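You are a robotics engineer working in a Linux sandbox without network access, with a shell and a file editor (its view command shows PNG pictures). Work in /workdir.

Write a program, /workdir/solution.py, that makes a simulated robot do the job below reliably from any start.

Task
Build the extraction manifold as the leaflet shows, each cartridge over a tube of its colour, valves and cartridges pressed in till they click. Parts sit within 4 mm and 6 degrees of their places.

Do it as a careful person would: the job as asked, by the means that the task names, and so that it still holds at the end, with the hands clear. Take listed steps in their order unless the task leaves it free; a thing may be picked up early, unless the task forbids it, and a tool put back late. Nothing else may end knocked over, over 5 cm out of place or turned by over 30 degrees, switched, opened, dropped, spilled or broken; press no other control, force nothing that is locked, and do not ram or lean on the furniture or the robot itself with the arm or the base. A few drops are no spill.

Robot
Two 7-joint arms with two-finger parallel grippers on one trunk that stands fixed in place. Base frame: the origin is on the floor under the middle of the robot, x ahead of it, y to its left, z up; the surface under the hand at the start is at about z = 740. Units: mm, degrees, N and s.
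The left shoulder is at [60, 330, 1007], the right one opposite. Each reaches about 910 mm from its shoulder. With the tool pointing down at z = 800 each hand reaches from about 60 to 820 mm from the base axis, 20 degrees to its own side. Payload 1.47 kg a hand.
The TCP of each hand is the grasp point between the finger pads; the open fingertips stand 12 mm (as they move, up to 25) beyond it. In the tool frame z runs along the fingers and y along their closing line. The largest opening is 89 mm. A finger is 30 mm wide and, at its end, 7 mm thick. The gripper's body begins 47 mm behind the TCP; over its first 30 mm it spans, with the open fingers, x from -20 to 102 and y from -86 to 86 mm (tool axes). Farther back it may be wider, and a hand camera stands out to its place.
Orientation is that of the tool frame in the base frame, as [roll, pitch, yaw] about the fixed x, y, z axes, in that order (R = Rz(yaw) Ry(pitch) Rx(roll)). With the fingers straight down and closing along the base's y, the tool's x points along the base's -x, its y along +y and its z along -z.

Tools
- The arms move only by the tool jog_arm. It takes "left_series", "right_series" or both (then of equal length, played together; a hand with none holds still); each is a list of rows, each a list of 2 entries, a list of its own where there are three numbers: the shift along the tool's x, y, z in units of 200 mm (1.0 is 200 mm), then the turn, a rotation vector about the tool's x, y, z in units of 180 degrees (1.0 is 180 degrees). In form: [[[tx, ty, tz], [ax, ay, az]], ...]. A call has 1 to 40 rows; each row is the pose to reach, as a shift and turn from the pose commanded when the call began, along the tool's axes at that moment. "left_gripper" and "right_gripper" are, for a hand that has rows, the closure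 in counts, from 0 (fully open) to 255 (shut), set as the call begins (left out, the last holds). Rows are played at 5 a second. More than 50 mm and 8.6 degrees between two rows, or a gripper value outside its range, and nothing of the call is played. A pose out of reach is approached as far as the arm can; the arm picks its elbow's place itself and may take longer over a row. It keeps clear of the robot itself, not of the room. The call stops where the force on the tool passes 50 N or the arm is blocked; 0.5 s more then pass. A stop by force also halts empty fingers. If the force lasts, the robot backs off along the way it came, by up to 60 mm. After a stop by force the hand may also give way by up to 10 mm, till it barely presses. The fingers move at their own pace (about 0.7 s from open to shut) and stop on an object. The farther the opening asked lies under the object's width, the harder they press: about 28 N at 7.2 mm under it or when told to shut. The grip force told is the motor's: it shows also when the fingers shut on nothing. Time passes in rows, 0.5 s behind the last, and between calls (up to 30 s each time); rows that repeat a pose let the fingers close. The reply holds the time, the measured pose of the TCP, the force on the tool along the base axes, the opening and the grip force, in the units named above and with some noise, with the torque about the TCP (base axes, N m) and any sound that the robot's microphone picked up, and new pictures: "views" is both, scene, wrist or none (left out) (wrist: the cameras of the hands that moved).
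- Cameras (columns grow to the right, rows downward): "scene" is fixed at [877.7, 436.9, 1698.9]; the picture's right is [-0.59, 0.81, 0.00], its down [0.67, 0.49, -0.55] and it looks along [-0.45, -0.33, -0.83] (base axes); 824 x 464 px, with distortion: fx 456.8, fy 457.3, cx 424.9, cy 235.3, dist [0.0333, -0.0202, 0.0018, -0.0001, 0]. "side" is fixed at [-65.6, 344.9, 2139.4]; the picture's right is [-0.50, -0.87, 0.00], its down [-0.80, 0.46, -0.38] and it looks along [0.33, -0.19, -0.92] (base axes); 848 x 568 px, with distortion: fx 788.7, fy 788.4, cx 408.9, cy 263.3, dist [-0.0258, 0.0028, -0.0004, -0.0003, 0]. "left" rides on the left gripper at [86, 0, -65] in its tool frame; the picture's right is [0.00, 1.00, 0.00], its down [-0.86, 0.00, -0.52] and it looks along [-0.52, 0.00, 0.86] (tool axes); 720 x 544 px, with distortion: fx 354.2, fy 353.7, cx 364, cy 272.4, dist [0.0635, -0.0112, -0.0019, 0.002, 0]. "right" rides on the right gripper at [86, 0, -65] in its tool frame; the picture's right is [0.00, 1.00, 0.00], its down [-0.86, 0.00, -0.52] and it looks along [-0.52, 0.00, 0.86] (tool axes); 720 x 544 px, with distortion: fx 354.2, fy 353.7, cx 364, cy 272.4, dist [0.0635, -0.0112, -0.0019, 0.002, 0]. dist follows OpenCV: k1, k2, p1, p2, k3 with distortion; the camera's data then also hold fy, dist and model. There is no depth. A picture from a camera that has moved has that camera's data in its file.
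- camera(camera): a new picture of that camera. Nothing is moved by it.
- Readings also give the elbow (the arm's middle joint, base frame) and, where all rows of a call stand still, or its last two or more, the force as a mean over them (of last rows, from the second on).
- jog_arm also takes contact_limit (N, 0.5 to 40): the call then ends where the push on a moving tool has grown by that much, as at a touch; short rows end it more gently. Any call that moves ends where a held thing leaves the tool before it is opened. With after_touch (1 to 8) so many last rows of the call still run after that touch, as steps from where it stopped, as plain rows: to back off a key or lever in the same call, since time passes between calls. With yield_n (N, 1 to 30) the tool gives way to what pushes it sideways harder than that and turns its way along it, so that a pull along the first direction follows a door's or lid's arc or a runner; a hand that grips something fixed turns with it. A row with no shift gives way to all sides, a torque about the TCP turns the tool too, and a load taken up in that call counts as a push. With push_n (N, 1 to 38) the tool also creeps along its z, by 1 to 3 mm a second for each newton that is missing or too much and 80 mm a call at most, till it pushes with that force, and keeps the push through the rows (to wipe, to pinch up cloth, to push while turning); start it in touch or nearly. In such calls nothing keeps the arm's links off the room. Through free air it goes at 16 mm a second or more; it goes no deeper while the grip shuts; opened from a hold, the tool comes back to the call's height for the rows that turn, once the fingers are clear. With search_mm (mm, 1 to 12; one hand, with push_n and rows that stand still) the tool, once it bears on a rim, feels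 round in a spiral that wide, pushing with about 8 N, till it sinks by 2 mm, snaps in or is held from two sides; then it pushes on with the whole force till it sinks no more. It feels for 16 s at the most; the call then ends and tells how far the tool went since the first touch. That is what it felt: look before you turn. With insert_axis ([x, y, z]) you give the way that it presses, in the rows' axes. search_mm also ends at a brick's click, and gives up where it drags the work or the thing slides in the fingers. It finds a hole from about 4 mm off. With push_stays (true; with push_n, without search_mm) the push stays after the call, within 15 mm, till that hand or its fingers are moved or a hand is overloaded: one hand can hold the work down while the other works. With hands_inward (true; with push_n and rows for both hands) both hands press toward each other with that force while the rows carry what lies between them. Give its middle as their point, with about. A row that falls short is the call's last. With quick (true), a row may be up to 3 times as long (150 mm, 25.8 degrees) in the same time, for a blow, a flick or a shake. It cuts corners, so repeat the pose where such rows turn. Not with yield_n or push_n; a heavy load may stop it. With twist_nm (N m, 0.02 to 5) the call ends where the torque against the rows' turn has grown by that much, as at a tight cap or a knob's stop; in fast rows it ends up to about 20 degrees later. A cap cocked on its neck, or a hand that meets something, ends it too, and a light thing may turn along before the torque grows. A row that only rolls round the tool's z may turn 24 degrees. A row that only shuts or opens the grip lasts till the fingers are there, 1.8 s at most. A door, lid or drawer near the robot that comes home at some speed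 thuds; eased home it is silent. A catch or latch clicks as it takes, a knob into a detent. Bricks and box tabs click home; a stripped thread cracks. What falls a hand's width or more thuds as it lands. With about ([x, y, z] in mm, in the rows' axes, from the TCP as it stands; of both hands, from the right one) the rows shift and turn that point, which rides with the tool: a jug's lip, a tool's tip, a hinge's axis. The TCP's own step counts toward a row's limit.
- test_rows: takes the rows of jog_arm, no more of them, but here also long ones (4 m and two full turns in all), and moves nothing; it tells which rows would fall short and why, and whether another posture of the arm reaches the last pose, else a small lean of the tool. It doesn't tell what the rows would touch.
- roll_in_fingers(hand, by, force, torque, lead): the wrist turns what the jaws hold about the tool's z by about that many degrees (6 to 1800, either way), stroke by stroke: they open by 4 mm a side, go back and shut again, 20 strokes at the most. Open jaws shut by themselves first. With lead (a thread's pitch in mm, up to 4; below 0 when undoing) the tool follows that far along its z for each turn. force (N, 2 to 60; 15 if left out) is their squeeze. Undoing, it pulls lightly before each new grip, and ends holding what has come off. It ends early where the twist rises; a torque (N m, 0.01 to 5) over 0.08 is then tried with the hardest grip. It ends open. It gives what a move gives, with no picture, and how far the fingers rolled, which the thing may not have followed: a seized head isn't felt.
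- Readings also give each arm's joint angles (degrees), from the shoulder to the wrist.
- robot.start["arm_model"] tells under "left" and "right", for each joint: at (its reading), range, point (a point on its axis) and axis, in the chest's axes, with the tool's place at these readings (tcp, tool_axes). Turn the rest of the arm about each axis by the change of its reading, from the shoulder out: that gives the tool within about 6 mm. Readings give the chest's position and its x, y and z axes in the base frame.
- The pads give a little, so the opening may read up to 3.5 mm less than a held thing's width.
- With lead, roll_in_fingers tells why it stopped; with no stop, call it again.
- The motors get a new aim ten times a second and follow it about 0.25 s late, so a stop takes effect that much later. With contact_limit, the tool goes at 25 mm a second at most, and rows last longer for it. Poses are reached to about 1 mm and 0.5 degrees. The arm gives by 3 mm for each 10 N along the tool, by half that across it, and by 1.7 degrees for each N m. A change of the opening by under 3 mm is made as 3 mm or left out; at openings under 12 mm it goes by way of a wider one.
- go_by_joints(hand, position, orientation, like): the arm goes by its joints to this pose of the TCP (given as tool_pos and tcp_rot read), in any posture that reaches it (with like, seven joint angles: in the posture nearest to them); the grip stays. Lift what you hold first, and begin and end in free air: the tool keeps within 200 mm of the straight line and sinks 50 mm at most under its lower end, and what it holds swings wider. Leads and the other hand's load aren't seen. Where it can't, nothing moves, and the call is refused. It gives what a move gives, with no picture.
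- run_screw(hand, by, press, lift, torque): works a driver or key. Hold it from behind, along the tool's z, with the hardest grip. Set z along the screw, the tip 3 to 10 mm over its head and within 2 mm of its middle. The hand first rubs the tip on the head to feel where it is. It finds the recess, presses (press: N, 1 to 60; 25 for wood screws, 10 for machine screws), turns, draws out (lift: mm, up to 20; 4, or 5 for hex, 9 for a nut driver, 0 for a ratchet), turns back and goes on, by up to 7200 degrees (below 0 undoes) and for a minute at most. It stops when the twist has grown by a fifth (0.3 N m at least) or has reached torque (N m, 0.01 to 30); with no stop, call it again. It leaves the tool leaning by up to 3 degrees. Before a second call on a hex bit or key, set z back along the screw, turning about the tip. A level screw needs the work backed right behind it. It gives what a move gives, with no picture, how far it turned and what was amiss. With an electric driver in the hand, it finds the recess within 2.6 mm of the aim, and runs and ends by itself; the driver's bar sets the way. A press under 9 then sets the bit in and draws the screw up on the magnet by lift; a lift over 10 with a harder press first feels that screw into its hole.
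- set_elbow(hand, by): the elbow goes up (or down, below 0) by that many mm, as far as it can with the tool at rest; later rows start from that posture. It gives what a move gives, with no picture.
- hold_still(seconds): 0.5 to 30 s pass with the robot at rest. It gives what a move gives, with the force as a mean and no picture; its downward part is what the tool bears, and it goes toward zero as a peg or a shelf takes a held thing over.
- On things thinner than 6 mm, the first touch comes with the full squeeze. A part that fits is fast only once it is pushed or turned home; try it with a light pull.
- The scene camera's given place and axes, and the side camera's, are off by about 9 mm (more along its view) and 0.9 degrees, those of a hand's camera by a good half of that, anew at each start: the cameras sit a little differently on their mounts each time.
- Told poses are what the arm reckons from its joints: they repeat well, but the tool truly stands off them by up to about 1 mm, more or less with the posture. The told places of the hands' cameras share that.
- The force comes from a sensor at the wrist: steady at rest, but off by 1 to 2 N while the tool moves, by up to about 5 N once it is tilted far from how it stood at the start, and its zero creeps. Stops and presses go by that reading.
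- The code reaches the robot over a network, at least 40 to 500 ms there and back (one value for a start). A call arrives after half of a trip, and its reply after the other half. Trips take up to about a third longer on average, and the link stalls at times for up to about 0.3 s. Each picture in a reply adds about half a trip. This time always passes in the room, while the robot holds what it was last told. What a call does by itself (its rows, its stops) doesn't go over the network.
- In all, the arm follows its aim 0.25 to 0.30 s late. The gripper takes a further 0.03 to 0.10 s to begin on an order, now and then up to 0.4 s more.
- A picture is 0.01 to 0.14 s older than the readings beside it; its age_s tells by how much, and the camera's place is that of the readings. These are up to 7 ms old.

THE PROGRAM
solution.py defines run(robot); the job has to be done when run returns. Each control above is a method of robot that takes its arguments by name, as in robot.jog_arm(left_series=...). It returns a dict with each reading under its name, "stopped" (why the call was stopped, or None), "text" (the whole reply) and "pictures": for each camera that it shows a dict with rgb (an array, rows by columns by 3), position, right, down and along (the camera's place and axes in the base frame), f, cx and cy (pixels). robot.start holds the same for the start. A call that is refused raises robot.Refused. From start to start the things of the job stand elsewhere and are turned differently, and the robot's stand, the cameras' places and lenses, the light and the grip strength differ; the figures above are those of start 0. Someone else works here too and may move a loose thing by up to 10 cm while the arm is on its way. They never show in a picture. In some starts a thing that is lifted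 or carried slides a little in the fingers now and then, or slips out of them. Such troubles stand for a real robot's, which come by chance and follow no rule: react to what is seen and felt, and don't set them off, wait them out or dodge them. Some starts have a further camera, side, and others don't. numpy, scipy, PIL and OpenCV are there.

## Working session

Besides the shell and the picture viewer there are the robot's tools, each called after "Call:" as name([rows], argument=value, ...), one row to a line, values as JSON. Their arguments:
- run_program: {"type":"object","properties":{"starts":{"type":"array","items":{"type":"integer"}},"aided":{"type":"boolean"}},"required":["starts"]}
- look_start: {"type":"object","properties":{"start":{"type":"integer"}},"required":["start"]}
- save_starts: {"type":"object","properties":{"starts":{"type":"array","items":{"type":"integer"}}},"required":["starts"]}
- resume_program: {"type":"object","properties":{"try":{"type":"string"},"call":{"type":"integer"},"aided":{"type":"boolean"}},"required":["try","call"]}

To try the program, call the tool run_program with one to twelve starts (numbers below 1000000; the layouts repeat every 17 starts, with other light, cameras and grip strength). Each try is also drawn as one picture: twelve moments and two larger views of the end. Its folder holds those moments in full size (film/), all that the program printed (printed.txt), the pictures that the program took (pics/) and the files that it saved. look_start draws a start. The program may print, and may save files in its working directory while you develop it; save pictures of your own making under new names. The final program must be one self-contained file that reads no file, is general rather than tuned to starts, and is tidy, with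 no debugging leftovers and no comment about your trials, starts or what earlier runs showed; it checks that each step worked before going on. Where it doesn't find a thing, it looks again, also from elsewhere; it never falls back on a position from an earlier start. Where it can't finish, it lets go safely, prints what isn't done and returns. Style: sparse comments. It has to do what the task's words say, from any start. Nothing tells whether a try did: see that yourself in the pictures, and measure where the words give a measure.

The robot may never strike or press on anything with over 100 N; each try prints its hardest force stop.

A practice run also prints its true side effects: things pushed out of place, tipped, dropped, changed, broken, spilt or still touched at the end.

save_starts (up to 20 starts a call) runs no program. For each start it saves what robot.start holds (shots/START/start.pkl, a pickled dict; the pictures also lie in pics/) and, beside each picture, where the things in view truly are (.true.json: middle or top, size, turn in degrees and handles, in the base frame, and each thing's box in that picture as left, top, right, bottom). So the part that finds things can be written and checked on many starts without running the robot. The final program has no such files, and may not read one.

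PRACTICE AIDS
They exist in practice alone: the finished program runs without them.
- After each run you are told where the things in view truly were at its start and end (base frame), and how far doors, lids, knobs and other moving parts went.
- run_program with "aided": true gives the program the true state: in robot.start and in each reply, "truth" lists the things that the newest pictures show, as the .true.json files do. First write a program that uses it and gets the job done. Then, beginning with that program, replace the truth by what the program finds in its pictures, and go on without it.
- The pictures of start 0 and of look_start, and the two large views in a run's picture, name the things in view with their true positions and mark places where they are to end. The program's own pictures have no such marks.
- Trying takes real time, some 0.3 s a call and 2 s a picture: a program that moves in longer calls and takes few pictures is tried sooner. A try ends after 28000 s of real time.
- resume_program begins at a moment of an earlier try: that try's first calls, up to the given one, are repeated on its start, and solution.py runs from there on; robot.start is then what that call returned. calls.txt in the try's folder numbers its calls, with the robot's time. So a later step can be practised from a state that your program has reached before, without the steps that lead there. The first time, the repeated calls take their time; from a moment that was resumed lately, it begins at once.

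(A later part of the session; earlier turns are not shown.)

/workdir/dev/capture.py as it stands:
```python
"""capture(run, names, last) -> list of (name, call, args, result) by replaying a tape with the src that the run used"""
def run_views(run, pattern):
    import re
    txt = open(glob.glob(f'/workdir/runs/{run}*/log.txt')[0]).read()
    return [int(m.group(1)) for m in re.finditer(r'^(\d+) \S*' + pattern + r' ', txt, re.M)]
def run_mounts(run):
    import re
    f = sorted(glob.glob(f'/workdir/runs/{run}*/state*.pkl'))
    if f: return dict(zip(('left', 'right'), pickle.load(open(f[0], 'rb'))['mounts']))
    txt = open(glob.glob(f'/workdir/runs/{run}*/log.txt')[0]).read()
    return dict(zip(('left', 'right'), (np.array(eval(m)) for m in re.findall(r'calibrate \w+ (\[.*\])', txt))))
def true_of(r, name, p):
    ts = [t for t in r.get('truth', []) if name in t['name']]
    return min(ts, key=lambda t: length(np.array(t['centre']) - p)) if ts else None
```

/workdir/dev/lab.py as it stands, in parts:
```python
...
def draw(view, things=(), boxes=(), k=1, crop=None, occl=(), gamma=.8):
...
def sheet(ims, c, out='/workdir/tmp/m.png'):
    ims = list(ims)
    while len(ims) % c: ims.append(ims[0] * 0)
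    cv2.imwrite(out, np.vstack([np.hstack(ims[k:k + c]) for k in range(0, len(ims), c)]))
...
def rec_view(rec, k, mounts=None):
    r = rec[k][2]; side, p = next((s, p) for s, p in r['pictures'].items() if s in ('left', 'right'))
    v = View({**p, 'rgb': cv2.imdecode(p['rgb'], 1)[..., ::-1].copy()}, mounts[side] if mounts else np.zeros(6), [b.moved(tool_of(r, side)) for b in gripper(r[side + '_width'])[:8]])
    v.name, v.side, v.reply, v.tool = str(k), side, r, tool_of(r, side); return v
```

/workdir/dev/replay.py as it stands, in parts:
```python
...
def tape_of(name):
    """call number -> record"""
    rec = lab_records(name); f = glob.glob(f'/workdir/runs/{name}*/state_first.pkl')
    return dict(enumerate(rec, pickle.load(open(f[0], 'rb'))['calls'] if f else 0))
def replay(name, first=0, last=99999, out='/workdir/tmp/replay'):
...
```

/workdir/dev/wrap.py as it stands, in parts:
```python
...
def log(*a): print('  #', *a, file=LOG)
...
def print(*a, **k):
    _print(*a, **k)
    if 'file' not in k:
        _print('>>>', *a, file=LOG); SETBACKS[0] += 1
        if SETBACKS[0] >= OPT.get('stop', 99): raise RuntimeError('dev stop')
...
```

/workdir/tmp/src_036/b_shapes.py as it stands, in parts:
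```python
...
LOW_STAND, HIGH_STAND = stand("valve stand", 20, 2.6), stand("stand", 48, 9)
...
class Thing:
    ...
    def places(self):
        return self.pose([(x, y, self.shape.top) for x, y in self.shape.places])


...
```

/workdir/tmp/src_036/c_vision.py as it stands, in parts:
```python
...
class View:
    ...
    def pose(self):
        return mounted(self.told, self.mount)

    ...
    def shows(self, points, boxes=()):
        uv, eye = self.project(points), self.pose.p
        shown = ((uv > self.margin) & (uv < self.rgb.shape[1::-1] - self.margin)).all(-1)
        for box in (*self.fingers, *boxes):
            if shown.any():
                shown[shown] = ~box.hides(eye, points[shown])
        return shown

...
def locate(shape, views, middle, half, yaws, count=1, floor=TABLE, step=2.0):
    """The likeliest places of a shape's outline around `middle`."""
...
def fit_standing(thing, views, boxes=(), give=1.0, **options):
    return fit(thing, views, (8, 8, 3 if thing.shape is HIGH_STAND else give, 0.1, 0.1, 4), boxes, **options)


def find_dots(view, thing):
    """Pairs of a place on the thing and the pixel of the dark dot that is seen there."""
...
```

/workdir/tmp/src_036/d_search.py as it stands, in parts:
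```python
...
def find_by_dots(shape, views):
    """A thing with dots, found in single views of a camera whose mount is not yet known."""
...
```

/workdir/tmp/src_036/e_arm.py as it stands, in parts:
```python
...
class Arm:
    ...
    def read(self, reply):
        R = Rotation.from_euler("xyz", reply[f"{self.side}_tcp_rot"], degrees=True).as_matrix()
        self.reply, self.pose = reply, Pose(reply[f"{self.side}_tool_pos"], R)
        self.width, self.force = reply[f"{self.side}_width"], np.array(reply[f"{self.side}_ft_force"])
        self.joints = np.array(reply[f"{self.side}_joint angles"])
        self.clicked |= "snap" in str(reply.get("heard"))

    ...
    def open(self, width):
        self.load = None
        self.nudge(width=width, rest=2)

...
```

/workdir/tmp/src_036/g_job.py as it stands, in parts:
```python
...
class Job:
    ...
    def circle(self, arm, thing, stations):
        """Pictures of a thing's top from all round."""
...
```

Call:
run_program(starts=[63,64,65,66,67,68,69,70,71,73,74,79], aided=true)

```text
start 63: the program ran to its end; ended at 401 s after 164 calls; force stops 0; side effects: none; picture: runs/036_start63/film.png
truly, at the start (base frame, mm): manifold tank middle [568.0, 94.0, 796.0], turned 10.0 degrees; collection rack middle [595.0, 345.0, 788.0], turned -99.0 degrees; manifold lid middle [427.0, 382.0, 770.0], turned -80.0 degrees; red collection tube middle [655.0, -210.0, 787.0], turned 90.0 degrees; yellow collection tube middle [655.0, -90.0, 787.0], turned 90.0 degrees; blue collection tube middle [655.0, -290.0, 787.0], turned 90.0 degrees; red collection tube middle [655.0, -130.0, 787.0], turned 90.0 degrees; yellow collection tube middle [655.0, -250.0, 787.0], turned 90.0 degrees; blue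 collection tube middle [655.0, -170.0, 787.0], turned 90.0 degrees; slip valve middle [443.0, 35.0, 745.0], turned -19.0 degrees; slip valve middle [388.0, -381.0, 748.0], turned 146.0 degrees; slip valve middle [473.0, -34.0, 745.0], turned 148.0 degrees; slip valve middle [374.0, -274.0, 745.0], turned 107.0 degrees; slip valve middle [475.0, -322.0, 745.0], turned 71.0 degrees; slip valve middle [609.0, -369.0, 748.0], turned 116.0 degrees; red sorbent cartridge middle [796.0, -325.0, 749.0], turned 120.0 degrees
truly, at the end (base frame, mm): manifold tank middle [568.0, 94.0, 796.0], turned 10.0 degrees; collection rack middle [595.0, 345.0, 788.0], turned -99.0 degrees; manifold lid middle [427.0, 382.0, 770.0], turned -80.0 degrees; red collection tube middle [655.0, -210.0, 787.0], turned 90.0 degrees; yellow collection tube middle [655.0, -90.0, 787.0], turned 90.0 degrees; blue collection tube middle [655.0, -290.0, 787.0], turned 90.0 degrees; red collection tube middle [655.0, -130.0, 787.0], turned 90.0 degrees; yellow collection tube middle [655.0, -250.0, 787.0], turned 90.0 degrees; blue collection tube middle [655.0, -170.0, 787.0], turned 90.0 degrees; slip valve middle [443.0, 35.0, 745.0], turned -19.0 degrees; slip valve middle [388.0, -381.0, 748.0], turned 146.0 degrees; slip valve middle [473.0, -34.0, 745.0], turned 148.0 degrees; slip valve middle [374.0, -274.0, 745.0], turned 107.0 degrees; slip valve middle [475.0, -322.0, 745.0], turned 71.0 degrees; slip valve middle [609.0, -369.0, 748.0], turned 116.0 degrees; red sorbent cartridge middle [796.0, -325.0, 749.0], turned 120.0 degrees
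Setback: the left camera could not be calibrated
Setback: the left camera could not be calibrated
Setback: the left camera could not be calibrated
Setback: the left camera could not be calibrated
Setback: the left camera could not be calibrated
Setback: the left camera could not be calibrated
Not done: the rack is not put in
Not done: the red tube is not put in
Not done: the yellow tube is not put in
Not done: the blue tube is not put in
Not done: the red tube is not put in
Not done: the yellow tube is not put in
 print(f"Not done: the {step} is {flaw}")
    ~~~~~^^^^^^^^^^^^^^^^^^^^^^^^^^^^^^^^^^^
  File "solution.py", line 2043, in print
    if SETBACKS[0] >= OPT.get('stop', 99): raise RuntimeError('dev stop')
                                           ^^^^^^^^^^^^^^^^^^^^^^^^^^^^^^
RuntimeError: dev stop

calls 164 real 327 cpu 37

start 64: the program ran to its end; ended at 2180 s after 1031 calls; force stops 1, the hardest at 50 N; side effects: none; picture: runs/036_start64/film.png
truly, at the start (base frame, mm): manifold tank middle [546.0, 167.0, 796.0], turned -177.0 degrees; collection rack middle [529.0, 387.0, 788.0], turned -95.0 degrees; manifold lid middle [341.0, 374.0, 770.0], turned -52.0 degrees; red collection tube middle [555.0, -160.0, 787.0], turned 90.0 degrees; yellow collection tube middle [555.0, -40.0, 787.0], turned 90.0 degrees; blue collection tube middle [555.0, -240.0, 787.0], turned 90.0 degrees; red collection tube middle [555.0, -80.0, 787.0], turned 90.0 degrees; yellow collection tube middle [555.0, -200.0, 787.0], turned 90.0 degrees; blue collection tube middle [555.0, -120.0, 787.0], turned 90.0 degrees; slip valve middle [644.0, -121.0, 745.0], turned 153.0 degrees; slip valve middle [367.0, 193.0, 748.0], turned 77.0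 degrees; slip valve middle [543.0, -298.0, 748.0], turned 116.0 degrees; slip valve middle [707.0, -152.0, 748.0], turned 169.0 degrees; slip valve middle [297.0, 11.0, 748.0], turned 74.0 degrees; slip valve middle [269.0, -248.0, 745.0], turned 95.0 degrees; red sorbent cartridge middle [492.0, -138.0, 749.0], turned -102.0 degrees
truly, at the end (base frame, mm): manifold tank middle [546.0, 167.0, 796.0], turned -177.0 degrees; collection rack middle [547.0, 152.0, 799.0], turned -177.0 degrees; manifold lid middle [546.0, 151.0, 858.0], turned -177.0 degrees; red collection tube middle [592.0, 178.0, 797.0], turned 167.0 degrees; yellow collection tube middle [549.0, 127.0, 797.0], turned 50.0 degrees; blue collection tube middle [501.0, 174.0, 797.0], turned 141.0 degrees; red collection tube middle [594.0, 130.0, 797.0], turned 73.0 degrees; yellow collection tube middle [546.0, 176.0, 797.0], turned 49.0 degrees; blue collection tube middle [502.0, 126.0, 797.0], turned 75.0 degrees; slip valve middle [545.0, 171.0, 874.0], turned 2.0 degrees; slip valve middle [591.0, 174.0, 874.0], turned 2.0 degrees; slip valve middle [502.0, 121.0, 874.0], turned 5.0 degrees; slip valve middle [499.0, 169.0, 874.0], turned 6.0 degrees; slip valve middle [548.0, 123.0, 874.0], turned 3.0 degrees; slip valve middle [594.0, 126.0, 874.0], turned 4.0 degrees; red sorbent cartridge middle [501.0, 125.0, 921.0], turned -102.0 degrees
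Setback: the left camera could not be calibrated
Setback: the left camera could not be calibrated
calls 1031 real 2179 cpu 142

start 65: the program ran to its end; ended at 2081 s after 1002 calls; force stops 2, the hardest at 50 N; side effects: none; picture: runs/036_start65/film.png
truly, at the start (base frame, mm): manifold tank middle [550.0, 202.0, 796.0], turned 2.0 degrees; collection rack middle [616.0, 462.0, 788.0], turned -146.0 degrees; manifold lid middle [429.0, 441.0, 770.0], turned 74.0 degrees; red collection tube middle [655.0, -110.0, 787.0], turned 90.0 degrees; yellow collection tube middle [655.0, 10.0, 787.0], turned 90.0 degrees; blue collection tube middle [655.0, -190.0, 787.0], turned 90.0 degrees; red collection tube middle [655.0, -30.0, 787.0], turned 90.0 degrees; yellow collection tube middle [655.0, -150.0, 787.0], turned 90.0 degrees; blue collection tube middle [655.0, -70.0, 787.0], turned 90.0 degrees; slip valve middle [357.0, 48.0, 745.0], turned 117.0 degrees; slip valve middle [366.0, 208.0, 748.0], turned -60.0 degrees; slip valve middle [356.0, -82.0, 748.0], turned 145.0 degrees; slip valve middle [392.0, 97.0, 745.0], turned 130.0 degrees; slip valve middle [483.0, -154.0, 745.0], turned 120.0 degrees; slip valve middle [730.0, -168.0, 748.0], turned -4.0 degrees; red sorbent cartridge middle [710.0, -11.0, 754.0], turned 7.0 degrees
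truly, at the end (base frame, mm): manifold tank middle [550.0, 202.0, 796.0], turned 2.0 degrees; collection rack middle [550.0, 215.0, 799.0], turned -178.0 degrees; manifold lid middle [551.0, 216.0, 858.0], turned 2.0 degrees; red collection tube middle [505.0, 190.0, 797.0], turned 10.0 degrees; yellow collection tube middle [549.0, 239.0, 797.0], turned 33.0 degrees; blue collection tube middle [596.0, 193.0, 797.0], turned 77.0 degrees; red collection tube middle [503.0, 237.0, 797.0], turned -116.0 degrees; yellow collection tube middle [551.0, 191.0, 797.0], turned 44.0 degrees; blue collection tube middle [595.0, 240.0, 797.0], turned -173.0 degrees; slip valve middle [506.0, 187.0, 874.0], turned 2.0 degrees; slip valve middle [504.0, 235.0, 875.0], turned 2.0 degrees; slip valve middle [550.0, 236.0, 874.0], turned 1.0 degrees; slip valve middle [552.0, 188.0, 874.0], turned 2.0 degrees; slip valve middle [598.0, 190.0, 874.0], turned 3.0 degrees; slip valve middle [596.0, 238.0, 874.0], turned 2.0 degrees; red sorbent cartridge middle [506.0, 190.0, 921.0], turned -73.0 degrees
calls 1002 real 2176 cpu 156

start 66: the program ran to its end; ended at 2262 s after 1074 calls; force stops 2, the hardest at 50 N; side effects: none; picture: runs/036_start66/film.png
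truly, at the start (base frame, mm): manifold tank middle [524.0, 216.0, 796.0], turned -101.0 degrees; collection rack middle [568.0, 465.0, 788.0], turned 109.0 degrees; manifold lid middle [385.0, 479.0, 770.0], turned -86.0 degrees; red collection tube middle [605.0, -60.0, 787.0], turned 90.0 degrees; yellow collection tube middle [605.0, 60.0, 787.0], turned 90.0 degrees; blue collection tube middle [605.0, -140.0, 787.0], turned 90.0 degrees; red collection tube middle [605.0, 20.0, 787.0], turned 90.0 degrees; yellow collection tube middle [605.0, -100.0, 787.0], turned 90.0 degrees; blue collection tube middle [605.0, -20.0, 787.0], turned 90.0 degrees; slip valve middle [396.0, 248.0, 748.0], turned -66.0 degrees; slip valve middle [674.0, 262.0, 745.0], turned -109.0 degrees; slip valve middle [434.0, -44.0, 748.0], turned 146.0 degrees; slip valve middle [365.0, 187.0, 745.0], turned -25.0 degrees; slip valve middle [300.0, -76.0, 745.0], turned -15.0 degrees; slip valve middle [307.0, -182.0, 748.0], turned 104.0 degrees; red sorbent cartridge middle [365.0, 133.0, 749.0], turned 52.0 degrees
truly, at the end (base frame, mm): manifold tank middle [524.0, 216.0, 796.0], turned -101.0 degrees; collection rack middle [539.0, 212.0, 799.0], turned 78.0 degrees; manifold lid middle [540.0, 214.0, 858.0], turned -101.0 degrees; red collection tube middle [525.0, 262.0, 797.0], turned 115.0 degrees; yellow collection tube middle [562.0, 207.0, 797.0], turned 102.0 degrees; blue collection tube middle [507.0, 172.0, 797.0], turned -28.0 degrees; red collection tube middle [572.0, 253.0, 797.0], turned 109.0 degrees; yellow collection tube middle [516.0, 217.0, 797.0], turned 121.0 degrees; blue collection tube middle [553.0, 162.0, 797.0], turned 111.0 degrees; slip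 valve middle [550.0, 164.0, 874.0], turned -101.0 degrees; slip valve middle [560.0, 209.0, 874.0], turned -103.0 degrees; slip valve middle [504.0, 174.0, 874.0], turned -102.0 degrees; slip valve middle [513.0, 219.0, 874.0], turned -100.0 degrees; slip valve middle [569.0, 254.0, 874.0], turned -102.0 degrees; slip valve middle [522.0, 264.0, 874.0], turned -102.0 degrees; red sorbent cartridge middle [525.0, 263.0, 921.0], turned -25.0 degrees
Setback: the lid slipped out of the left hand
Setback: the right hand does not hold the valve as it should
calls 1074 real 2290 cpu 216

start 67: the program ran to its end; ended at 2083 s after 999 calls; force stops 0; side effects: none; picture: runs/036_start67/film.png
truly, at the start (base frame, mm): manifold tank middle [444.0, 159.0, 796.0], turned -148.0 degrees; collection rack middle [589.0, 346.0, 788.0], turned -171.0 degrees; manifold lid middle [389.0, 454.0, 770.0], turned -46.0 degrees; red collection tube middle [605.0, -160.0, 787.0], turned 90.0 degrees; yellow collection tube middle [605.0, -40.0, 787.0], turned 90.0 degrees; blue collection tube middle [605.0, -240.0, 787.0], turned 90.0 degrees; red collection tube middle [605.0, -80.0, 787.0], turned 90.0 degrees; yellow collection tube middle [605.0, -200.0, 787.0], turned 90.0 degrees; blue collection tube middle [605.0, -120.0, 787.0], turned 90.0 degrees; slip valve middle [317.0, -10.0, 745.0], turned 54.0 degrees; slip valve middle [307.0, -187.0, 745.0], turned 144.0 degrees; slip valve middle [654.0, 138.0, 748.0], turned -18.0 degrees; slip valve middle [409.0, 17.0, 748.0], turned -151.0 degrees; slip valve middle [510.0, 15.0, 748.0], turned -149.0 degrees; slip valve middle [429.0, -173.0, 745.0], turned 157.0 degrees; red sorbent cartridge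 middle [643.0, 49.0, 749.0], turned 45.0 degrees
truly, at the end (base frame, mm): manifold tank middle [444.0, 159.0, 796.0], turned -148.0 degrees; collection rack middle [454.0, 146.0, 799.0], turned -148.0 degrees; manifold lid middle [452.0, 147.0, 858.0], turned -148.0 degrees; red collection tube middle [480.0, 191.0, 797.0], turned -136.0 degrees; yellow collection tube middle [466.0, 126.0, 797.0], turned 73.0 degrees; blue collection tube middle [402.0, 143.0, 797.0], turned -42.0 degrees; red collection tube middle [506.0, 149.0, 797.0], turned 70.0 degrees; yellow collection tube middle [441.0, 166.0, 797.0], turned 76.0 degrees; blue collection tube middle [428.0, 102.0, 797.0], turned 47.0 degrees; slip valve middle [424.0, 105.0, 874.0], turned -148.0 degrees; slip valve middle [463.0, 129.0, 874.0], turned -148.0 degrees; slip valve middle [502.0, 153.0, 874.0], turned -148.0 degrees; slip valve middle [477.0, 194.0, 875.0], turned -148.0 degrees; slip valve middle [438.0, 170.0, 874.0], turned -148.0 degrees; slip valve middle [399.0, 146.0, 874.0], turned -148.0 degrees; red sorbent cartridge middle [479.0, 191.0, 921.0], turned -59.0 degrees
Setback: the left camera could not be calibrated
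calls 999 real 2137 cpu 157

start 68: the program ran to its end; ended at 2190 s after 950 calls; force stops 0; side effects: none; picture: runs/036_start68/film.png
truly, at the start (base frame, mm): manifold tank middle [531.0, 285.0, 796.0], turned -168.0 degrees; collection rack middle [472.0, 479.0, 788.0], turned -167.0 degrees; manifold lid middle [319.0, 297.0, 770.0], turned 115.0 degrees; red collection tube middle [555.0, -110.0, 787.0], turned 90.0 degrees; yellow collection tube middle [555.0, 10.0, 787.0], turned 90.0 degrees; blue collection tube middle [555.0, -190.0, 787.0], turned 90.0 degrees; red collection tube middle [555.0, -30.0, 787.0], turned 90.0 degrees; yellow collection tube middle [555.0, -150.0, 787.0], turned 90.0 degrees; blue collection tube middle [555.0, -70.0, 787.0], turned 90.0 degrees; slip valve middle [502.0, -168.0, 748.0], turned -95.0 degrees; slip valve middle [340.0, 156.0, 748.0], turned 22.0 degrees; slip valve middle [389.0, -88.0, 748.0], turned 0.0 degrees; slip valve middle [266.0, -121.0, 748.0], turned 54.0 degrees; slip valve middle [492.0, 150.0, 748.0], turned -24.0 degrees; slip valve middle [438.0, -270.0, 748.0], turned -109.0 degrees; red sorbent cartridge middle [581.0, 137.0, 749.0], turned -25.0 degrees
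truly, at the end (base frame, mm): manifold tank middle [531.0, 285.0, 796.0], turned -168.0 degrees; collection rack middle [534.0, 271.0, 799.0], turned 12.0 degrees; manifold lid middle [535.0, 269.0, 858.0], turned 12.0 degrees; red collection tube middle [574.0, 303.0, 797.0], turned 84.0 degrees; yellow collection tube middle [538.0, 247.0, 797.0], turned 45.0 degrees; blue collection tube middle [484.0, 285.0, 797.0], turned -92.0 degrees; red collection tube middle [584.0, 257.0, 797.0], turned 78.0 degrees; yellow collection tube middle [529.0, 295.0, 797.0], turned 56.0 degrees; blue collection tube middle [494.0, 237.0, 797.0], turned 80.0 degrees; slip valve middle [484.0, 287.0, 874.0], turned -168.0 degrees; slip valve middle [494.0, 240.0, 875.0], turned -168.0 degrees; slip valve middle [529.0, 296.0, 874.0], turned -167.0 degrees; slip valve middle [574.0, 306.0, 874.0], turned -168.0 degrees; slip valve middle [539.0, 249.0, 874.0], turned -167.0 degrees; slip valve middle [584.0, 259.0, 874.0], turned -168.0 degrees; red sorbent cartridge middle [575.0, 302.0, 921.0], turned -78.0 degrees
calls 950 real 2218 cpu 135

start 69: the program ran to its end; ended at 2074 s after 935 calls; force stops 0; side effects: none; picture: runs/036_start69/film.png
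truly, at the start (base frame, mm): manifold tank middle [456.0, 174.0, 796.0], turned 176.0 degrees; collection rack middle [538.0, 355.0, 788.0], turned -50.0 degrees; manifold lid middle [354.0, 420.0, 770.0], turned -86.0 degrees; red collection tube middle [586.0, -143.0, 787.0], turned 90.0 degrees; yellow collection tube middle [586.0, -23.0, 787.0], turned 90.0 degrees; blue collection tube middle [586.0, -223.0, 787.0], turned 90.0 degrees; red collection tube middle [586.0, -63.0, 787.0], turned 90.0 degrees; yellow collection tube middle [586.0, -183.0, 787.0], turned 90.0 degrees; blue collection tube middle [586.0, -103.0, 787.0], turned 90.0 degrees; slip valve middle [659.0, 237.0, 748.0], turned -130.0 degrees; slip valve middle [291.0, -141.0, 748.0], turned 146.0 degrees; slip valve middle [433.0, 8.0, 748.0], turned 2.0 degrees; slip valve middle [314.0, -87.0, 748.0], turned 152.0 degrees; slip valve middle [376.0, -249.0, 748.0], turned -91.0 degrees; slip valve middle [324.0, -226.0, 748.0], turned -179.0 degrees; red sorbent cartridge middle [657.0, 53.0, 749.0], turned 78.0 degrees
truly, at the end (base frame, mm): manifold tank middle [456.0, 174.0, 796.0], turned 176.0 degrees; collection rack middle [454.0, 160.0, 799.0], turned 176.0 degrees; manifold lid middle [456.0, 160.0, 858.0], turned 176.0 degrees; red collection tube middle [501.0, 181.0, 797.0], turned -171.0 degrees; yellow collection tube middle [453.0, 136.0, 797.0], turned 31.0 degrees; blue collection tube middle [410.0, 186.0, 797.0], turned -107.0 degrees; red collection tube middle [498.0, 134.0, 797.0], turned 64.0 degrees; yellow collection tube middle [456.0, 184.0, 797.0], turned 41.0 degrees; blue collection tube middle [407.0, 139.0, 797.0], turned 67.0 degrees; slip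 valve middle [504.0, 184.0, 874.0], turned 176.0 degrees; slip valve middle [455.0, 139.0, 874.0], turned 176.0 degrees; slip valve middle [412.0, 190.0, 875.0], turned 176.0 degrees; slip valve middle [409.0, 142.0, 874.0], turned 177.0 degrees; slip valve middle [458.0, 187.0, 874.0], turned 176.0 degrees; slip valve middle [500.0, 136.0, 874.0], turned 176.0 degrees; red sorbent cartridge middle [503.0, 181.0, 921.0], turned -168.0 degrees
calls 935 real 2062 cpu 156

start 70: the program ran to its end; ended at 2156 s after 898 calls; force stops 0; side effects: none; picture: runs/036_start70/film.png
truly, at the start (base frame, mm): manifold tank middle [540.0, 250.0, 796.0], turned 93.0 degrees; collection rack middle [544.0, 433.0, 788.0], turned 174.0 degrees; manifold lid middle [316.0, 296.0, 770.0], turned 169.0 degrees; red collection tube middle [535.0, -51.0, 787.0], turned 90.0 degrees; yellow collection tube middle [535.0, 69.0, 787.0], turned 90.0 degrees; blue collection tube middle [536.0, -131.0, 787.0], turned 90.0 degrees; red collection tube middle [535.0, 29.0, 787.0], turned 90.0 degrees; yellow collection tube middle [536.0, -91.0, 787.0], turned 90.0 degrees; blue collection tube middle [535.0, -11.0, 787.0], turned 90.0 degrees; slip valve middle [260.0, 94.0, 748.0], turned 87.0 degrees; slip valve middle [260.0, -68.0, 745.0], turned 123.0 degrees; slip valve middle [459.0, -247.0, 748.0], turned -146.0 degrees; slip valve middle [654.0, -147.0, 745.0], turned -98.0 degrees; slip valve middle [613.0, -40.0, 748.0], turned -58.0 degrees; slip valve middle [353.0, -224.0, 745.0], turned 21.0 degrees; red sorbent cartridge middle [605.0, -224.0, 749.0], turned -102.0 degrees
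truly, at the end (base frame, mm): manifold tank middle [540.0, 250.0, 796.0], turned 93.0 degrees; collection rack middle [525.0, 250.0, 799.0], turned 93.0 degrees; manifold lid middle [526.0, 249.0, 858.0], turned 93.0 degrees; red collection tube middle [551.0, 205.0, 797.0], turned 103.0 degrees; yellow collection tube middle [550.0, 250.0, 797.0], turned 122.0 degrees; blue collection tube middle [547.0, 296.0, 797.0], turned 138.0 degrees; red collection tube middle [503.0, 202.0, 797.0], turned 97.0 degrees; yellow collection tube middle [501.0, 248.0, 797.0], turned 135.0 degrees; blue collection tube middle [499.0, 294.0, 797.0], turned 129.0 degrees; slip valve middle [553.0, 250.0, 874.0], turned 94.0 degrees; slip valve middle [551.0, 296.0, 874.0], turned 94.0 degrees; slip valve middle [508.0, 202.0, 875.0], turned 94.0 degrees; slip valve middle [503.0, 293.0, 874.0], turned 94.0 degrees; slip valve middle [556.0, 204.0, 874.0], turned 94.0 degrees; slip valve middle [505.0, 247.0, 875.0], turned 94.0 degrees; red sorbent cartridge middle [504.0, 201.0, 921.0], turned 3.0 degrees
calls 898 real 2239 cpu 147

start 71: the program ran to its end; ended at 1890 s after 919 calls; force stops 1, the hardest at 50 N; side effects: none; picture: runs/036_start71/film.png
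truly, at the start (base frame, mm): manifold tank middle [390.0, 263.0, 796.0], turned 16.0 degrees; collection rack middle [662.0, 440.0, 788.0], turned 31.0 degrees; manifold lid middle [380.0, 510.0, 770.0], turned 131.0 degrees; red collection tube middle [595.0, -133.0, 787.0], turned 86.0 degrees; yellow collection tube middle [604.0, -14.0, 787.0], turned 86.0 degrees; blue collection tube middle [589.0, -213.0, 787.0], turned 86.0 degrees; red collection tube middle [601.0, -54.0, 787.0], turned 86.0 degrees; yellow collection tube middle [592.0, -173.0, 787.0], turned 86.0 degrees; blue collection tube middle [598.0, -94.0, 787.0], turned 86.0 degrees; slip valve middle [535.0, 245.0, 748.0], turned -64.0 degrees; slip valve middle [622.0, 150.0, 748.0], turned -34.0 degrees; slip valve middle [319.0, -191.0, 748.0], turned 70.0 degrees; slip valve middle [415.0, -267.0, 745.0], turned 91.0 degrees; slip valve middle [472.0, 97.0, 748.0], turned 76.0 degrees; slip valve middle [300.0, -83.0, 745.0], turned 162.0 degrees; red sorbent cartridge middle [640.0, 237.0, 749.0], turned 142.0 degrees
truly, at the end (base frame, mm): manifold tank middle [390.0, 263.0, 796.0], turned 16.0 degrees; collection rack middle [387.0, 277.0, 799.0], turned 17.0 degrees; manifold lid middle [387.0, 277.0, 858.0], turned 17.0 degrees; red collection tube middle [350.0, 241.0, 797.0], turned 24.0 degrees; yellow collection tube middle [380.0, 300.0, 797.0], turned 44.0 degrees; blue collection tube middle [438.0, 267.0, 797.0], turned 88.0 degrees; red collection tube middle [336.0, 287.0, 797.0], turned 78.0 degrees; yellow collection tube middle [394.0, 254.0, 797.0], turned 56.0 degrees; blue collection tube middle [424.0, 313.0, 797.0], turned 81.0 degrees; slip valve middle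 [351.0, 237.0, 874.0], turned 17.0 degrees; slip valve middle [381.0, 297.0, 874.0], turned 17.0 degrees; slip valve middle [439.0, 263.0, 874.0], turned 17.0 degrees; slip valve middle [395.0, 250.0, 874.0], turned 17.0 degrees; slip valve middle [337.0, 283.0, 874.0], turned 17.0 degrees; slip valve middle [426.0, 310.0, 874.0], turned 17.0 degrees; red sorbent cartridge middle [336.0, 287.0, 921.0], turned -59.0 degrees
calls 919 real 1934 cpu 138

start 73: the program ran to its end; ended at 2391 s after 1068 calls; force stops 2, the hardest at 50 N; side effects: none; picture: runs/036_start73/film.png
truly, at the start (base frame, mm): manifold tank middle [487.0, 300.0, 796.0], turned -104.0 degrees; collection rack middle [643.0, 509.0, 788.0], turned 105.0 degrees; manifold lid middle [466.0, 552.0, 770.0], turned 100.0 degrees; red collection tube middle [697.0, -13.0, 787.0], turned 97.0 degrees; yellow collection tube middle [682.0, 106.0, 787.0], turned 97.0 degrees; blue collection tube middle [706.0, -93.0, 787.0], turned 97.0 degrees; red collection tube middle [687.0, 66.0, 787.0], turned 97.0 degrees; yellow collection tube middle [701.0, -53.0, 787.0], turned 97.0 degrees; blue collection tube middle [692.0, 27.0, 787.0], turned 97.0 degrees; slip valve middle [719.0, 354.0, 748.0], turned -162.0 degrees; slip valve middle [351.0, -87.0, 745.0], turned 61.0 degrees; slip valve middle [683.0, 203.0, 745.0], turned 125.0 degrees; slip valve middle [440.0, 169.0, 745.0], turned -18.0 degrees; slip valve middle [477.0, -101.0, 746.0], turned 6.0 degrees; slip valve middle [479.0, 40.0, 748.0], turned 165.0 degrees; red sorbent cartridge middle [606.0, 109.0, 749.0], turned 85.0 degrees
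truly, at the end (base frame, mm): manifold tank middle [487.0, 300.0, 796.0], turned -104.0 degrees; collection rack middle [502.0, 295.0, 799.0], turned 76.0 degrees; manifold lid middle [502.0, 296.0, 858.0], turned 77.0 degrees; red collection tube middle [490.0, 346.0, 797.0], turned -98.0 degrees; yellow collection tube middle [525.0, 289.0, 797.0], turned 103.0 degrees; blue collection tube middle [468.0, 257.0, 797.0], turned -3.0 degrees; red collection tube middle [537.0, 334.0, 797.0], turned 106.0 degrees; yellow collection tube middle [479.0, 301.0, 797.0], turned 114.0 degrees; blue collection tube middle [515.0, 245.0, 797.0], turned 79.0 degrees; slip valve middle [532.0, 336.0, 874.0], turned -104.0 degrees; slip valve middle [522.0, 291.0, 874.0], turned -104.0 degrees; slip valve middle [486.0, 347.0, 874.0], turned -103.0 degrees; slip valve middle [511.0, 246.0, 874.0], turned -102.0 degrees; slip valve middle [465.0, 257.0, 874.0], turned -103.0 degrees; slip valve middle [475.0, 302.0, 874.0], turned -104.0 degrees; red sorbent cartridge middle [536.0, 335.0, 921.0], turned 2.0 degrees
Setback: the left hand did not get hold of the rack
calls 1068 real 2390 cpu 181

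start 74: the program ran to its end; ended at 1983 s after 938 calls; force stops 0; side effects: none; picture: runs/036_start74/film.png
truly, at the start (base frame, mm): manifold tank middle [473.0, 214.0, 796.0], turned 89.0 degrees; collection rack middle [643.0, 420.0, 788.0], turned -155.0 degrees; manifold lid middle [442.0, 441.0, 770.0], turned 158.0 degrees; red collection tube middle [670.0, -94.0, 787.0], turned 96.0 degrees; yellow collection tube middle [657.0, 26.0, 787.0], turned 96.0 degrees; blue collection tube middle [678.0, -173.0, 787.0], turned 96.0 degrees; red collection tube middle [661.0, -14.0, 787.0], turned 96.0 degrees; yellow collection tube middle [674.0, -133.0, 787.0], turned 96.0 degrees; blue collection tube middle [665.0, -54.0, 787.0], turned 96.0 degrees; slip valve middle [338.0, 275.0, 748.0], turned -43.0 degrees; slip valve middle [684.0, -290.0, 748.0], turned -64.0 degrees; slip valve middle [349.0, 209.0, 748.0], turned 43.0 degrees; slip valve middle [362.0, -191.0, 748.0], turned 139.0 degrees; slip valve middle [356.0, -137.0, 745.0], turned 113.0 degrees; slip valve middle [587.0, -260.0, 745.0], turned 1.0 degrees; red sorbent cartridge middle [709.0, 262.0, 749.0], turned 79.0 degrees
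truly, at the end (base frame, mm): manifold tank middle [473.0, 214.0, 796.0], turned 89.0 degrees; collection rack middle [459.0, 214.0, 799.0], turned -91.0 degrees; manifold lid middle [459.0, 214.0, 858.0], turned 89.0 degrees; red collection tube middle [483.0, 167.0, 797.0], turned 100.0 degrees; yellow collection tube middle [434.0, 214.0, 797.0], turned 123.0 degrees; blue collection tube middle [484.0, 259.0, 797.0], turned 164.0 degrees; red collection tube middle [434.0, 168.0, 797.0], turned 5.0 degrees; yellow collection tube middle [483.0, 213.0, 797.0], turned 133.0 degrees; blue collection tube middle [435.0, 260.0, 797.0], turned -82.0 degrees; slip valve middle [438.0, 214.0, 874.0], turned 89.0 degrees; slip valve middle [438.0, 168.0, 874.0], turned 90.0 degrees; slip valve middle [439.0, 260.0, 874.0], turned 89.0 degrees; slip valve middle [486.0, 168.0, 874.0], turned 89.0 degrees; slip valve middle [487.0, 260.0, 874.0], turned 90.0 degrees; slip valve middle [486.0, 214.0, 874.0], turned 90.0 degrees; red sorbent cartridge middle [434.0, 168.0, 921.0], turned 15.0 degrees
calls 938 real 2052 cpu 162

start 79: the program ran to its end; ended at 2145 s after 1024 calls; force stops 2, the hardest at 50 N; side effects: none; picture: runs/036_start79/film.png
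truly, at the start (base frame, mm): manifold tank middle [550.0, 289.0, 796.0], turned -91.0 degrees; collection rack middle [555.0, 528.0, 788.0], turned 113.0 degrees; manifold lid middle [354.0, 533.0, 770.0], turned -42.0 degrees; red collection tube middle [586.0, 40.0, 787.0], turned 91.0 degrees; yellow collection tube middle [585.0, 160.0, 787.0], turned 91.0 degrees; blue collection tube middle [587.0, -40.0, 787.0], turned 91.0 degrees; red collection tube middle [585.0, 120.0, 787.0], turned 91.0 degrees; yellow collection tube middle [586.0, 0.0, 787.0], turned 91.0 degrees; blue collection tube middle [586.0, 80.0, 787.0], turned 91.0 degrees; slip valve middle [385.0, 3.0, 748.0], turned 135.0 degrees; slip valve middle [380.0, 367.0, 748.0], turned -69.0 degrees; slip valve middle [258.0, -71.0, 745.0], turned 97.0 degrees; slip valve middle [409.0, 187.0, 748.0], turned 89.0 degrees; slip valve middle [306.0, 208.0, 745.0], turned 28.0 degrees; slip valve middle [537.0, -172.0, 748.0], turned 125.0 degrees; red sorbent cartridge middle [399.0, 272.0, 749.0], turned -107.0 degrees
truly, at the end (base frame, mm): manifold tank middle [550.0, 289.0, 796.0], turned -91.0 degrees; collection rack middle [564.0, 290.0, 799.0], turned 89.0 degrees; manifold lid middle [564.0, 289.0, 858.0], turned -91.0 degrees; red collection tube middle [540.0, 336.0, 797.0], turned 118.0 degrees; yellow collection tube middle [588.0, 290.0, 797.0], turned 107.0 degrees; blue collection tube middle [539.0, 244.0, 797.0], turned 132.0 degrees; red collection tube middle [588.0, 335.0, 797.0], turned 111.0 degrees; yellow collection tube middle [540.0, 291.0, 797.0], turned 122.0 degrees; blue collection tube middle [588.0, 243.0, 797.0], turned 116.0 degrees; slip valve middle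 [536.0, 243.0, 874.0], turned -91.0 degrees; slip valve middle [537.0, 335.0, 874.0], turned -91.0 degrees; slip valve middle [537.0, 289.0, 874.0], turned -91.0 degrees; slip valve middle [584.0, 242.0, 874.0], turned -91.0 degrees; slip valve middle [585.0, 288.0, 874.0], turned -91.0 degrees; slip valve middle [585.0, 334.0, 874.0], turned -91.0 degrees; red sorbent cartridge middle [541.0, 335.0, 921.0], turned -2.0 degrees
Setback: the lid slipped out of the left hand
calls 1024 real 2183 cpu 168
```

```bash
cd /workdir && cut -c1-140 runs/036_start63/log.txt | head -60; cat > tmp/c2.py <<'E'
exec(open('/workdir/dev/replay.py').read())
import re
run=sys.argv[1]; T=tape_of(run); txt=open(f'runs/{run}/log.txt').read()
first=txt.split('# calibrate')[0]
ks=[int(a) for a in re.findall(r'^(\d+) \S*look l',first,re.M)]
M={'left':np.zeros(6),'right':np.zeros(6)}; V=[rec_view(T,k,M) for k in ks]
stand=find_by_dots(LOW_STAND,V[:4]); print(stand.pose.p,stand.pose.yaw)
ims=[]
for view in V:
    n=view.shows(stand.places()).sum(); t=stand; pairs=[]
    if n>=3:
        here,=locate(stand.shape,[view],stand.pose.p[:2],(26,26),stand.pose.yaw+np.arange(-4,5,2))
        t=fit_standing(here,[view],give=3); pairs=find_dots(view,t)
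    print(view.name,n,t.pose.p,round(t.pose.yaw,1),round(t.support,2),len(pairs))
    im=draw(view,[t])
    for _,uv in pairs: cv2.circle(im,tuple(np.round(uv).astype(int).tolist()),6,(0,0,255),1)
    ims.append(cv2.resize(im,None,fx=.7,fy=.7,interpolation=cv2.INTER_AREA))
sheet(ims,3)
E
python3 tmp/c2.py 036_start63
```

```text
1 survey>overview>park>travel REFUSED it found no way there; nothing moved
2 overview>park>travel>glide r [ 430.3 -452.6  940.2] F [ 0.3  0.3 -0.3] w 88.7  
3 overview>park>travel>glide r [ 330.5 -540.1 1090.5] F [ 0.   0.4 -0.2] w 88.7  
4 survey>overview>park>travel r [ 329.7 -540.7 1090.3] F [0.  0.1 0.1] w 88.7  
5 survey>overview>travel l [ 372.   450.  1078.7] F [-0.1  0.   0. ] w 88.7  
6 survey>overview>look l [ 372.1  449.9 1078.9] F [ 0.   0.  -0.1] w 88.7 PIC 
7 survey>overview>travel l [ 371.4  149.7 1078.5] F [-0.2  0.   0. ] w 88.7  
8 survey>overview>look l [ 371.6  149.7 1078.6] F [-0.1  0.  -0.1] w 88.7 PIC 
9 survey>overview>travel l [ 560.3  149.9 1059.3] F [-0.2  0.1  0. ] w 88.7  
10 survey>overview>look l [ 560.3  150.  1059.3] F [-0.2  0.2  0. ] w 88.7 PIC 
11 survey>overview>travel l [ 560.   450.7 1059.3] F [ 0.   0.1 -0.1] w 88.7  
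12 survey>overview>look l [ 560.2  450.3 1059.2] F [ 0.   0.1 -0.2] w 88.7 PIC 
13 survey>overview>circle>travel l [ 399.8 -152.1  899.1] F [-0.2  0.1  0. ] w 88.7  
14 survey>overview>circle>look l [ 400.2 -151.6  899.1] F [-0.1  0.1  0.1] w 88.7 PIC 
15 survey>overview>circle>travel l [ 400.  -151.3  938.8] F [-0.1  0.2  0.1] w 88.7  
16 survey>overview>circle>travel l [ 440.2 -111.6  938.6] F [ 0.1  0.1 -0.4] w 88.7  
17 survey>overview>circle>travel l [ 440.6 -112.2  898.6] F [ 0.   0.  -0.1] w 88.7  
18 survey>overview>circle>look l [ 440.  -111.5  898.6] F [ 0.   0.  -0.4] w 88.7 PIC 
19 survey>overview>circle>travel l [ 368.7 -152.2  907.1] F [ 0.  -0.1 -0.3] w 88.7  
20 survey>overview>circle>look l [ 368.9 -151.9  907.2] F [-0.2  0.  -0.1] w 88.7 PIC 
21 survey>overview>circle>travel l [439.5 -79.8 906.7] F [-0.1  0.  -0.1] w 88.7  
22 survey>overview>circle>look l [439.4 -80.  906.7] F [-0.2 -0.1 -0.1] w 88.7 PIC 
  # calibrate False [0.0, 0.0, 0.0, 0.0, 0.0, 0.0]
>>> Setback: the left camera could not be calibrated
23 recover>open l [439.4 -79.9 906.7] F [-0.1 -0.1  0. ] w 88.7  
24 recover>open r [ 330.  -540.6 1089.1] F [-0.2 -0.3 -0.2] w 88.7  
25 survey>overview>travel l [ 397.8  465.7 1078.3] F [-0.3 -0.1 -0.3] w 88.7  
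26 survey>overview>look l [ 398.   465.3 1078.7] F [-0.1 -0.1  0. ] w 88.7 PIC 
27 survey>overview>travel l [ 398.   165.  1078.9] F [-0.2  0.   0. ] w 88.7  
28 survey>overview>look l [ 398.1  165.1 1078.8] F [-0.2  0.1  0. ] w 88.7 PIC 
29 survey>overview>travel l [ 586.2  165.3 1058.2] F [-0.2  0.3 -0.3] w 88.7  
30 survey>overview>look l [ 586.3  165.1 1058.7] F [-0.3  0.2 -0.1] w 88.7 PIC 
31 survey>overview>travel l [ 586.6  464.7 1059.3] F [-0.3  0.1  0.1] w 88.7  
32 survey>overview>look l [ 586.6  464.8 1059.2] F [-0.2  0.1 -0.1] w 88.7 PIC 
33 survey>overview>circle>travel l [ 399.  -151.9  898.5] F [0.1 0.1 0. ] w 88.7  
34 survey>overview>circle>look l [ 399.4 -151.5  898.5] F [0. 0. 0.] w 88.7 PIC 
35 survey>overview>circle>travel l [ 399.6 -151.4  938.4] F [0.  0.2 0.1] w 88.7  
36 survey>overview>circle>travel l [ 438.5 -111.9  938.3] F [-0.1  0.  -0.3] w 88.7  
37 survey>overview>circle>travel l [ 438.6 -111.5  897.9] F [ 0.   0.1 -0.3] w 88.7  
38 survey>overview>circle>look l [ 438.7 -111.7  898.4] F [ 0.  -0.1 -0.2] w 88.7 PIC 
39 survey>overview>circle>travel l [ 367.8 -151.9  906.3] F [-0.3  0.  -0.1] w 88.7  
40 survey>overview>circle>look l [ 367.5 -151.6  906.6] F [-0.1  0.1  0. ] w 88.7 PIC 
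41 survey>overview>circle>travel l [438.6 -80.7 906.6] F [-0.1  0.   0. ] w 88.7  
42 survey>overview>circle>look l [438.6 -80.6 906.3] F [-0.1  0.  -0.1] w 88.7 PIC 
  # calibrate False [0.0, 0.0, 0.0, 0.0, 0.0, 0.0]
>>> Setback: the left camera could not be calibrated
43 recover>open l [438.6 -80.6 906.3] F [-0.1  0.   0. ] w 88.7  
44 recover>open r [ 330.2 -540.3 1089.2] F [0.1 0.  0.1] w 88.7  
45 survey>overview>travel l [ 372.6  479.4 1078.8] F [-0.1 -0.2 -0.2] w 88.7  
46 survey>overview>look l [ 372.   480.1 1078.8] F [-0.1 -0.1  0. ] w 88.7 PIC 
47 survey>overview>travel l [ 372.3  179.7 1079.2] F [-0.1 -0.1 -0.2] w 88.7  
48 survey>overview>look l [ 372.3  179.8 1079.1] F [-0.1 -0.1 -0.1] w 88.7 PIC 
49 survey>overview>travel l [ 560.1  180.3 1058.6] F [-0.1  0.2 -0.2] w 88.7  
50 survey>overview>look l [ 560.   180.3 1058.7] F [-0.1  0.  -0.1] w 88.7 PIC 
51 survey>overview>travel l [ 560.   480.  1058.7] F [ 0.  -0.2  0. ] w 88.7  
52 survey>overview>look l [ 560.1  479.9 1058.7] F [ 0.  -0.1  0. ] w 88.7 PIC 
53 survey>overview>circle>travel l [ 400.1 -151.8  898.9] F [-0.1  0.   0. ] w 88.7  
54 survey>overview>circle>look l [ 400.4 -151.4  898.8] F [-0.1  0.   0. ] w 88.7 PIC 
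55 survey>overview>circle>travel l [ 400.1 -151.   939.1] F [0.1 0.  0.1] w 88.7  
56 survey>overview>circle>travel l [ 439.3 -111.7  938.2] F [ 0.1 -0.1 -0.1] w 88.7  
[ 439.89 -151.78  739.67] 90.01950518832025
6 0 [ 439.89 -151.78  739.67] 90.0 0.57 0
8 6 [ 440.02 -177.78  739.6 ] 90.1 0.39 3
10 3 [ 430.07 -125.78  738.86] 90.0 0.31 1
12 0 [ 439.89 -151.78  739.67] 90.0 0.57 0
14 6 [ 434.09 -178.65  743.12] 90.1 0.37 0
18 6 [ 432.72 -173.64  743.23] 90.1 0.37 4
20 6 [ 446.25 -181.44  735.72] 90.1 0.43 6
22 6 [ 439.34 -162.26  743.61] 90.0 0.4 5
```

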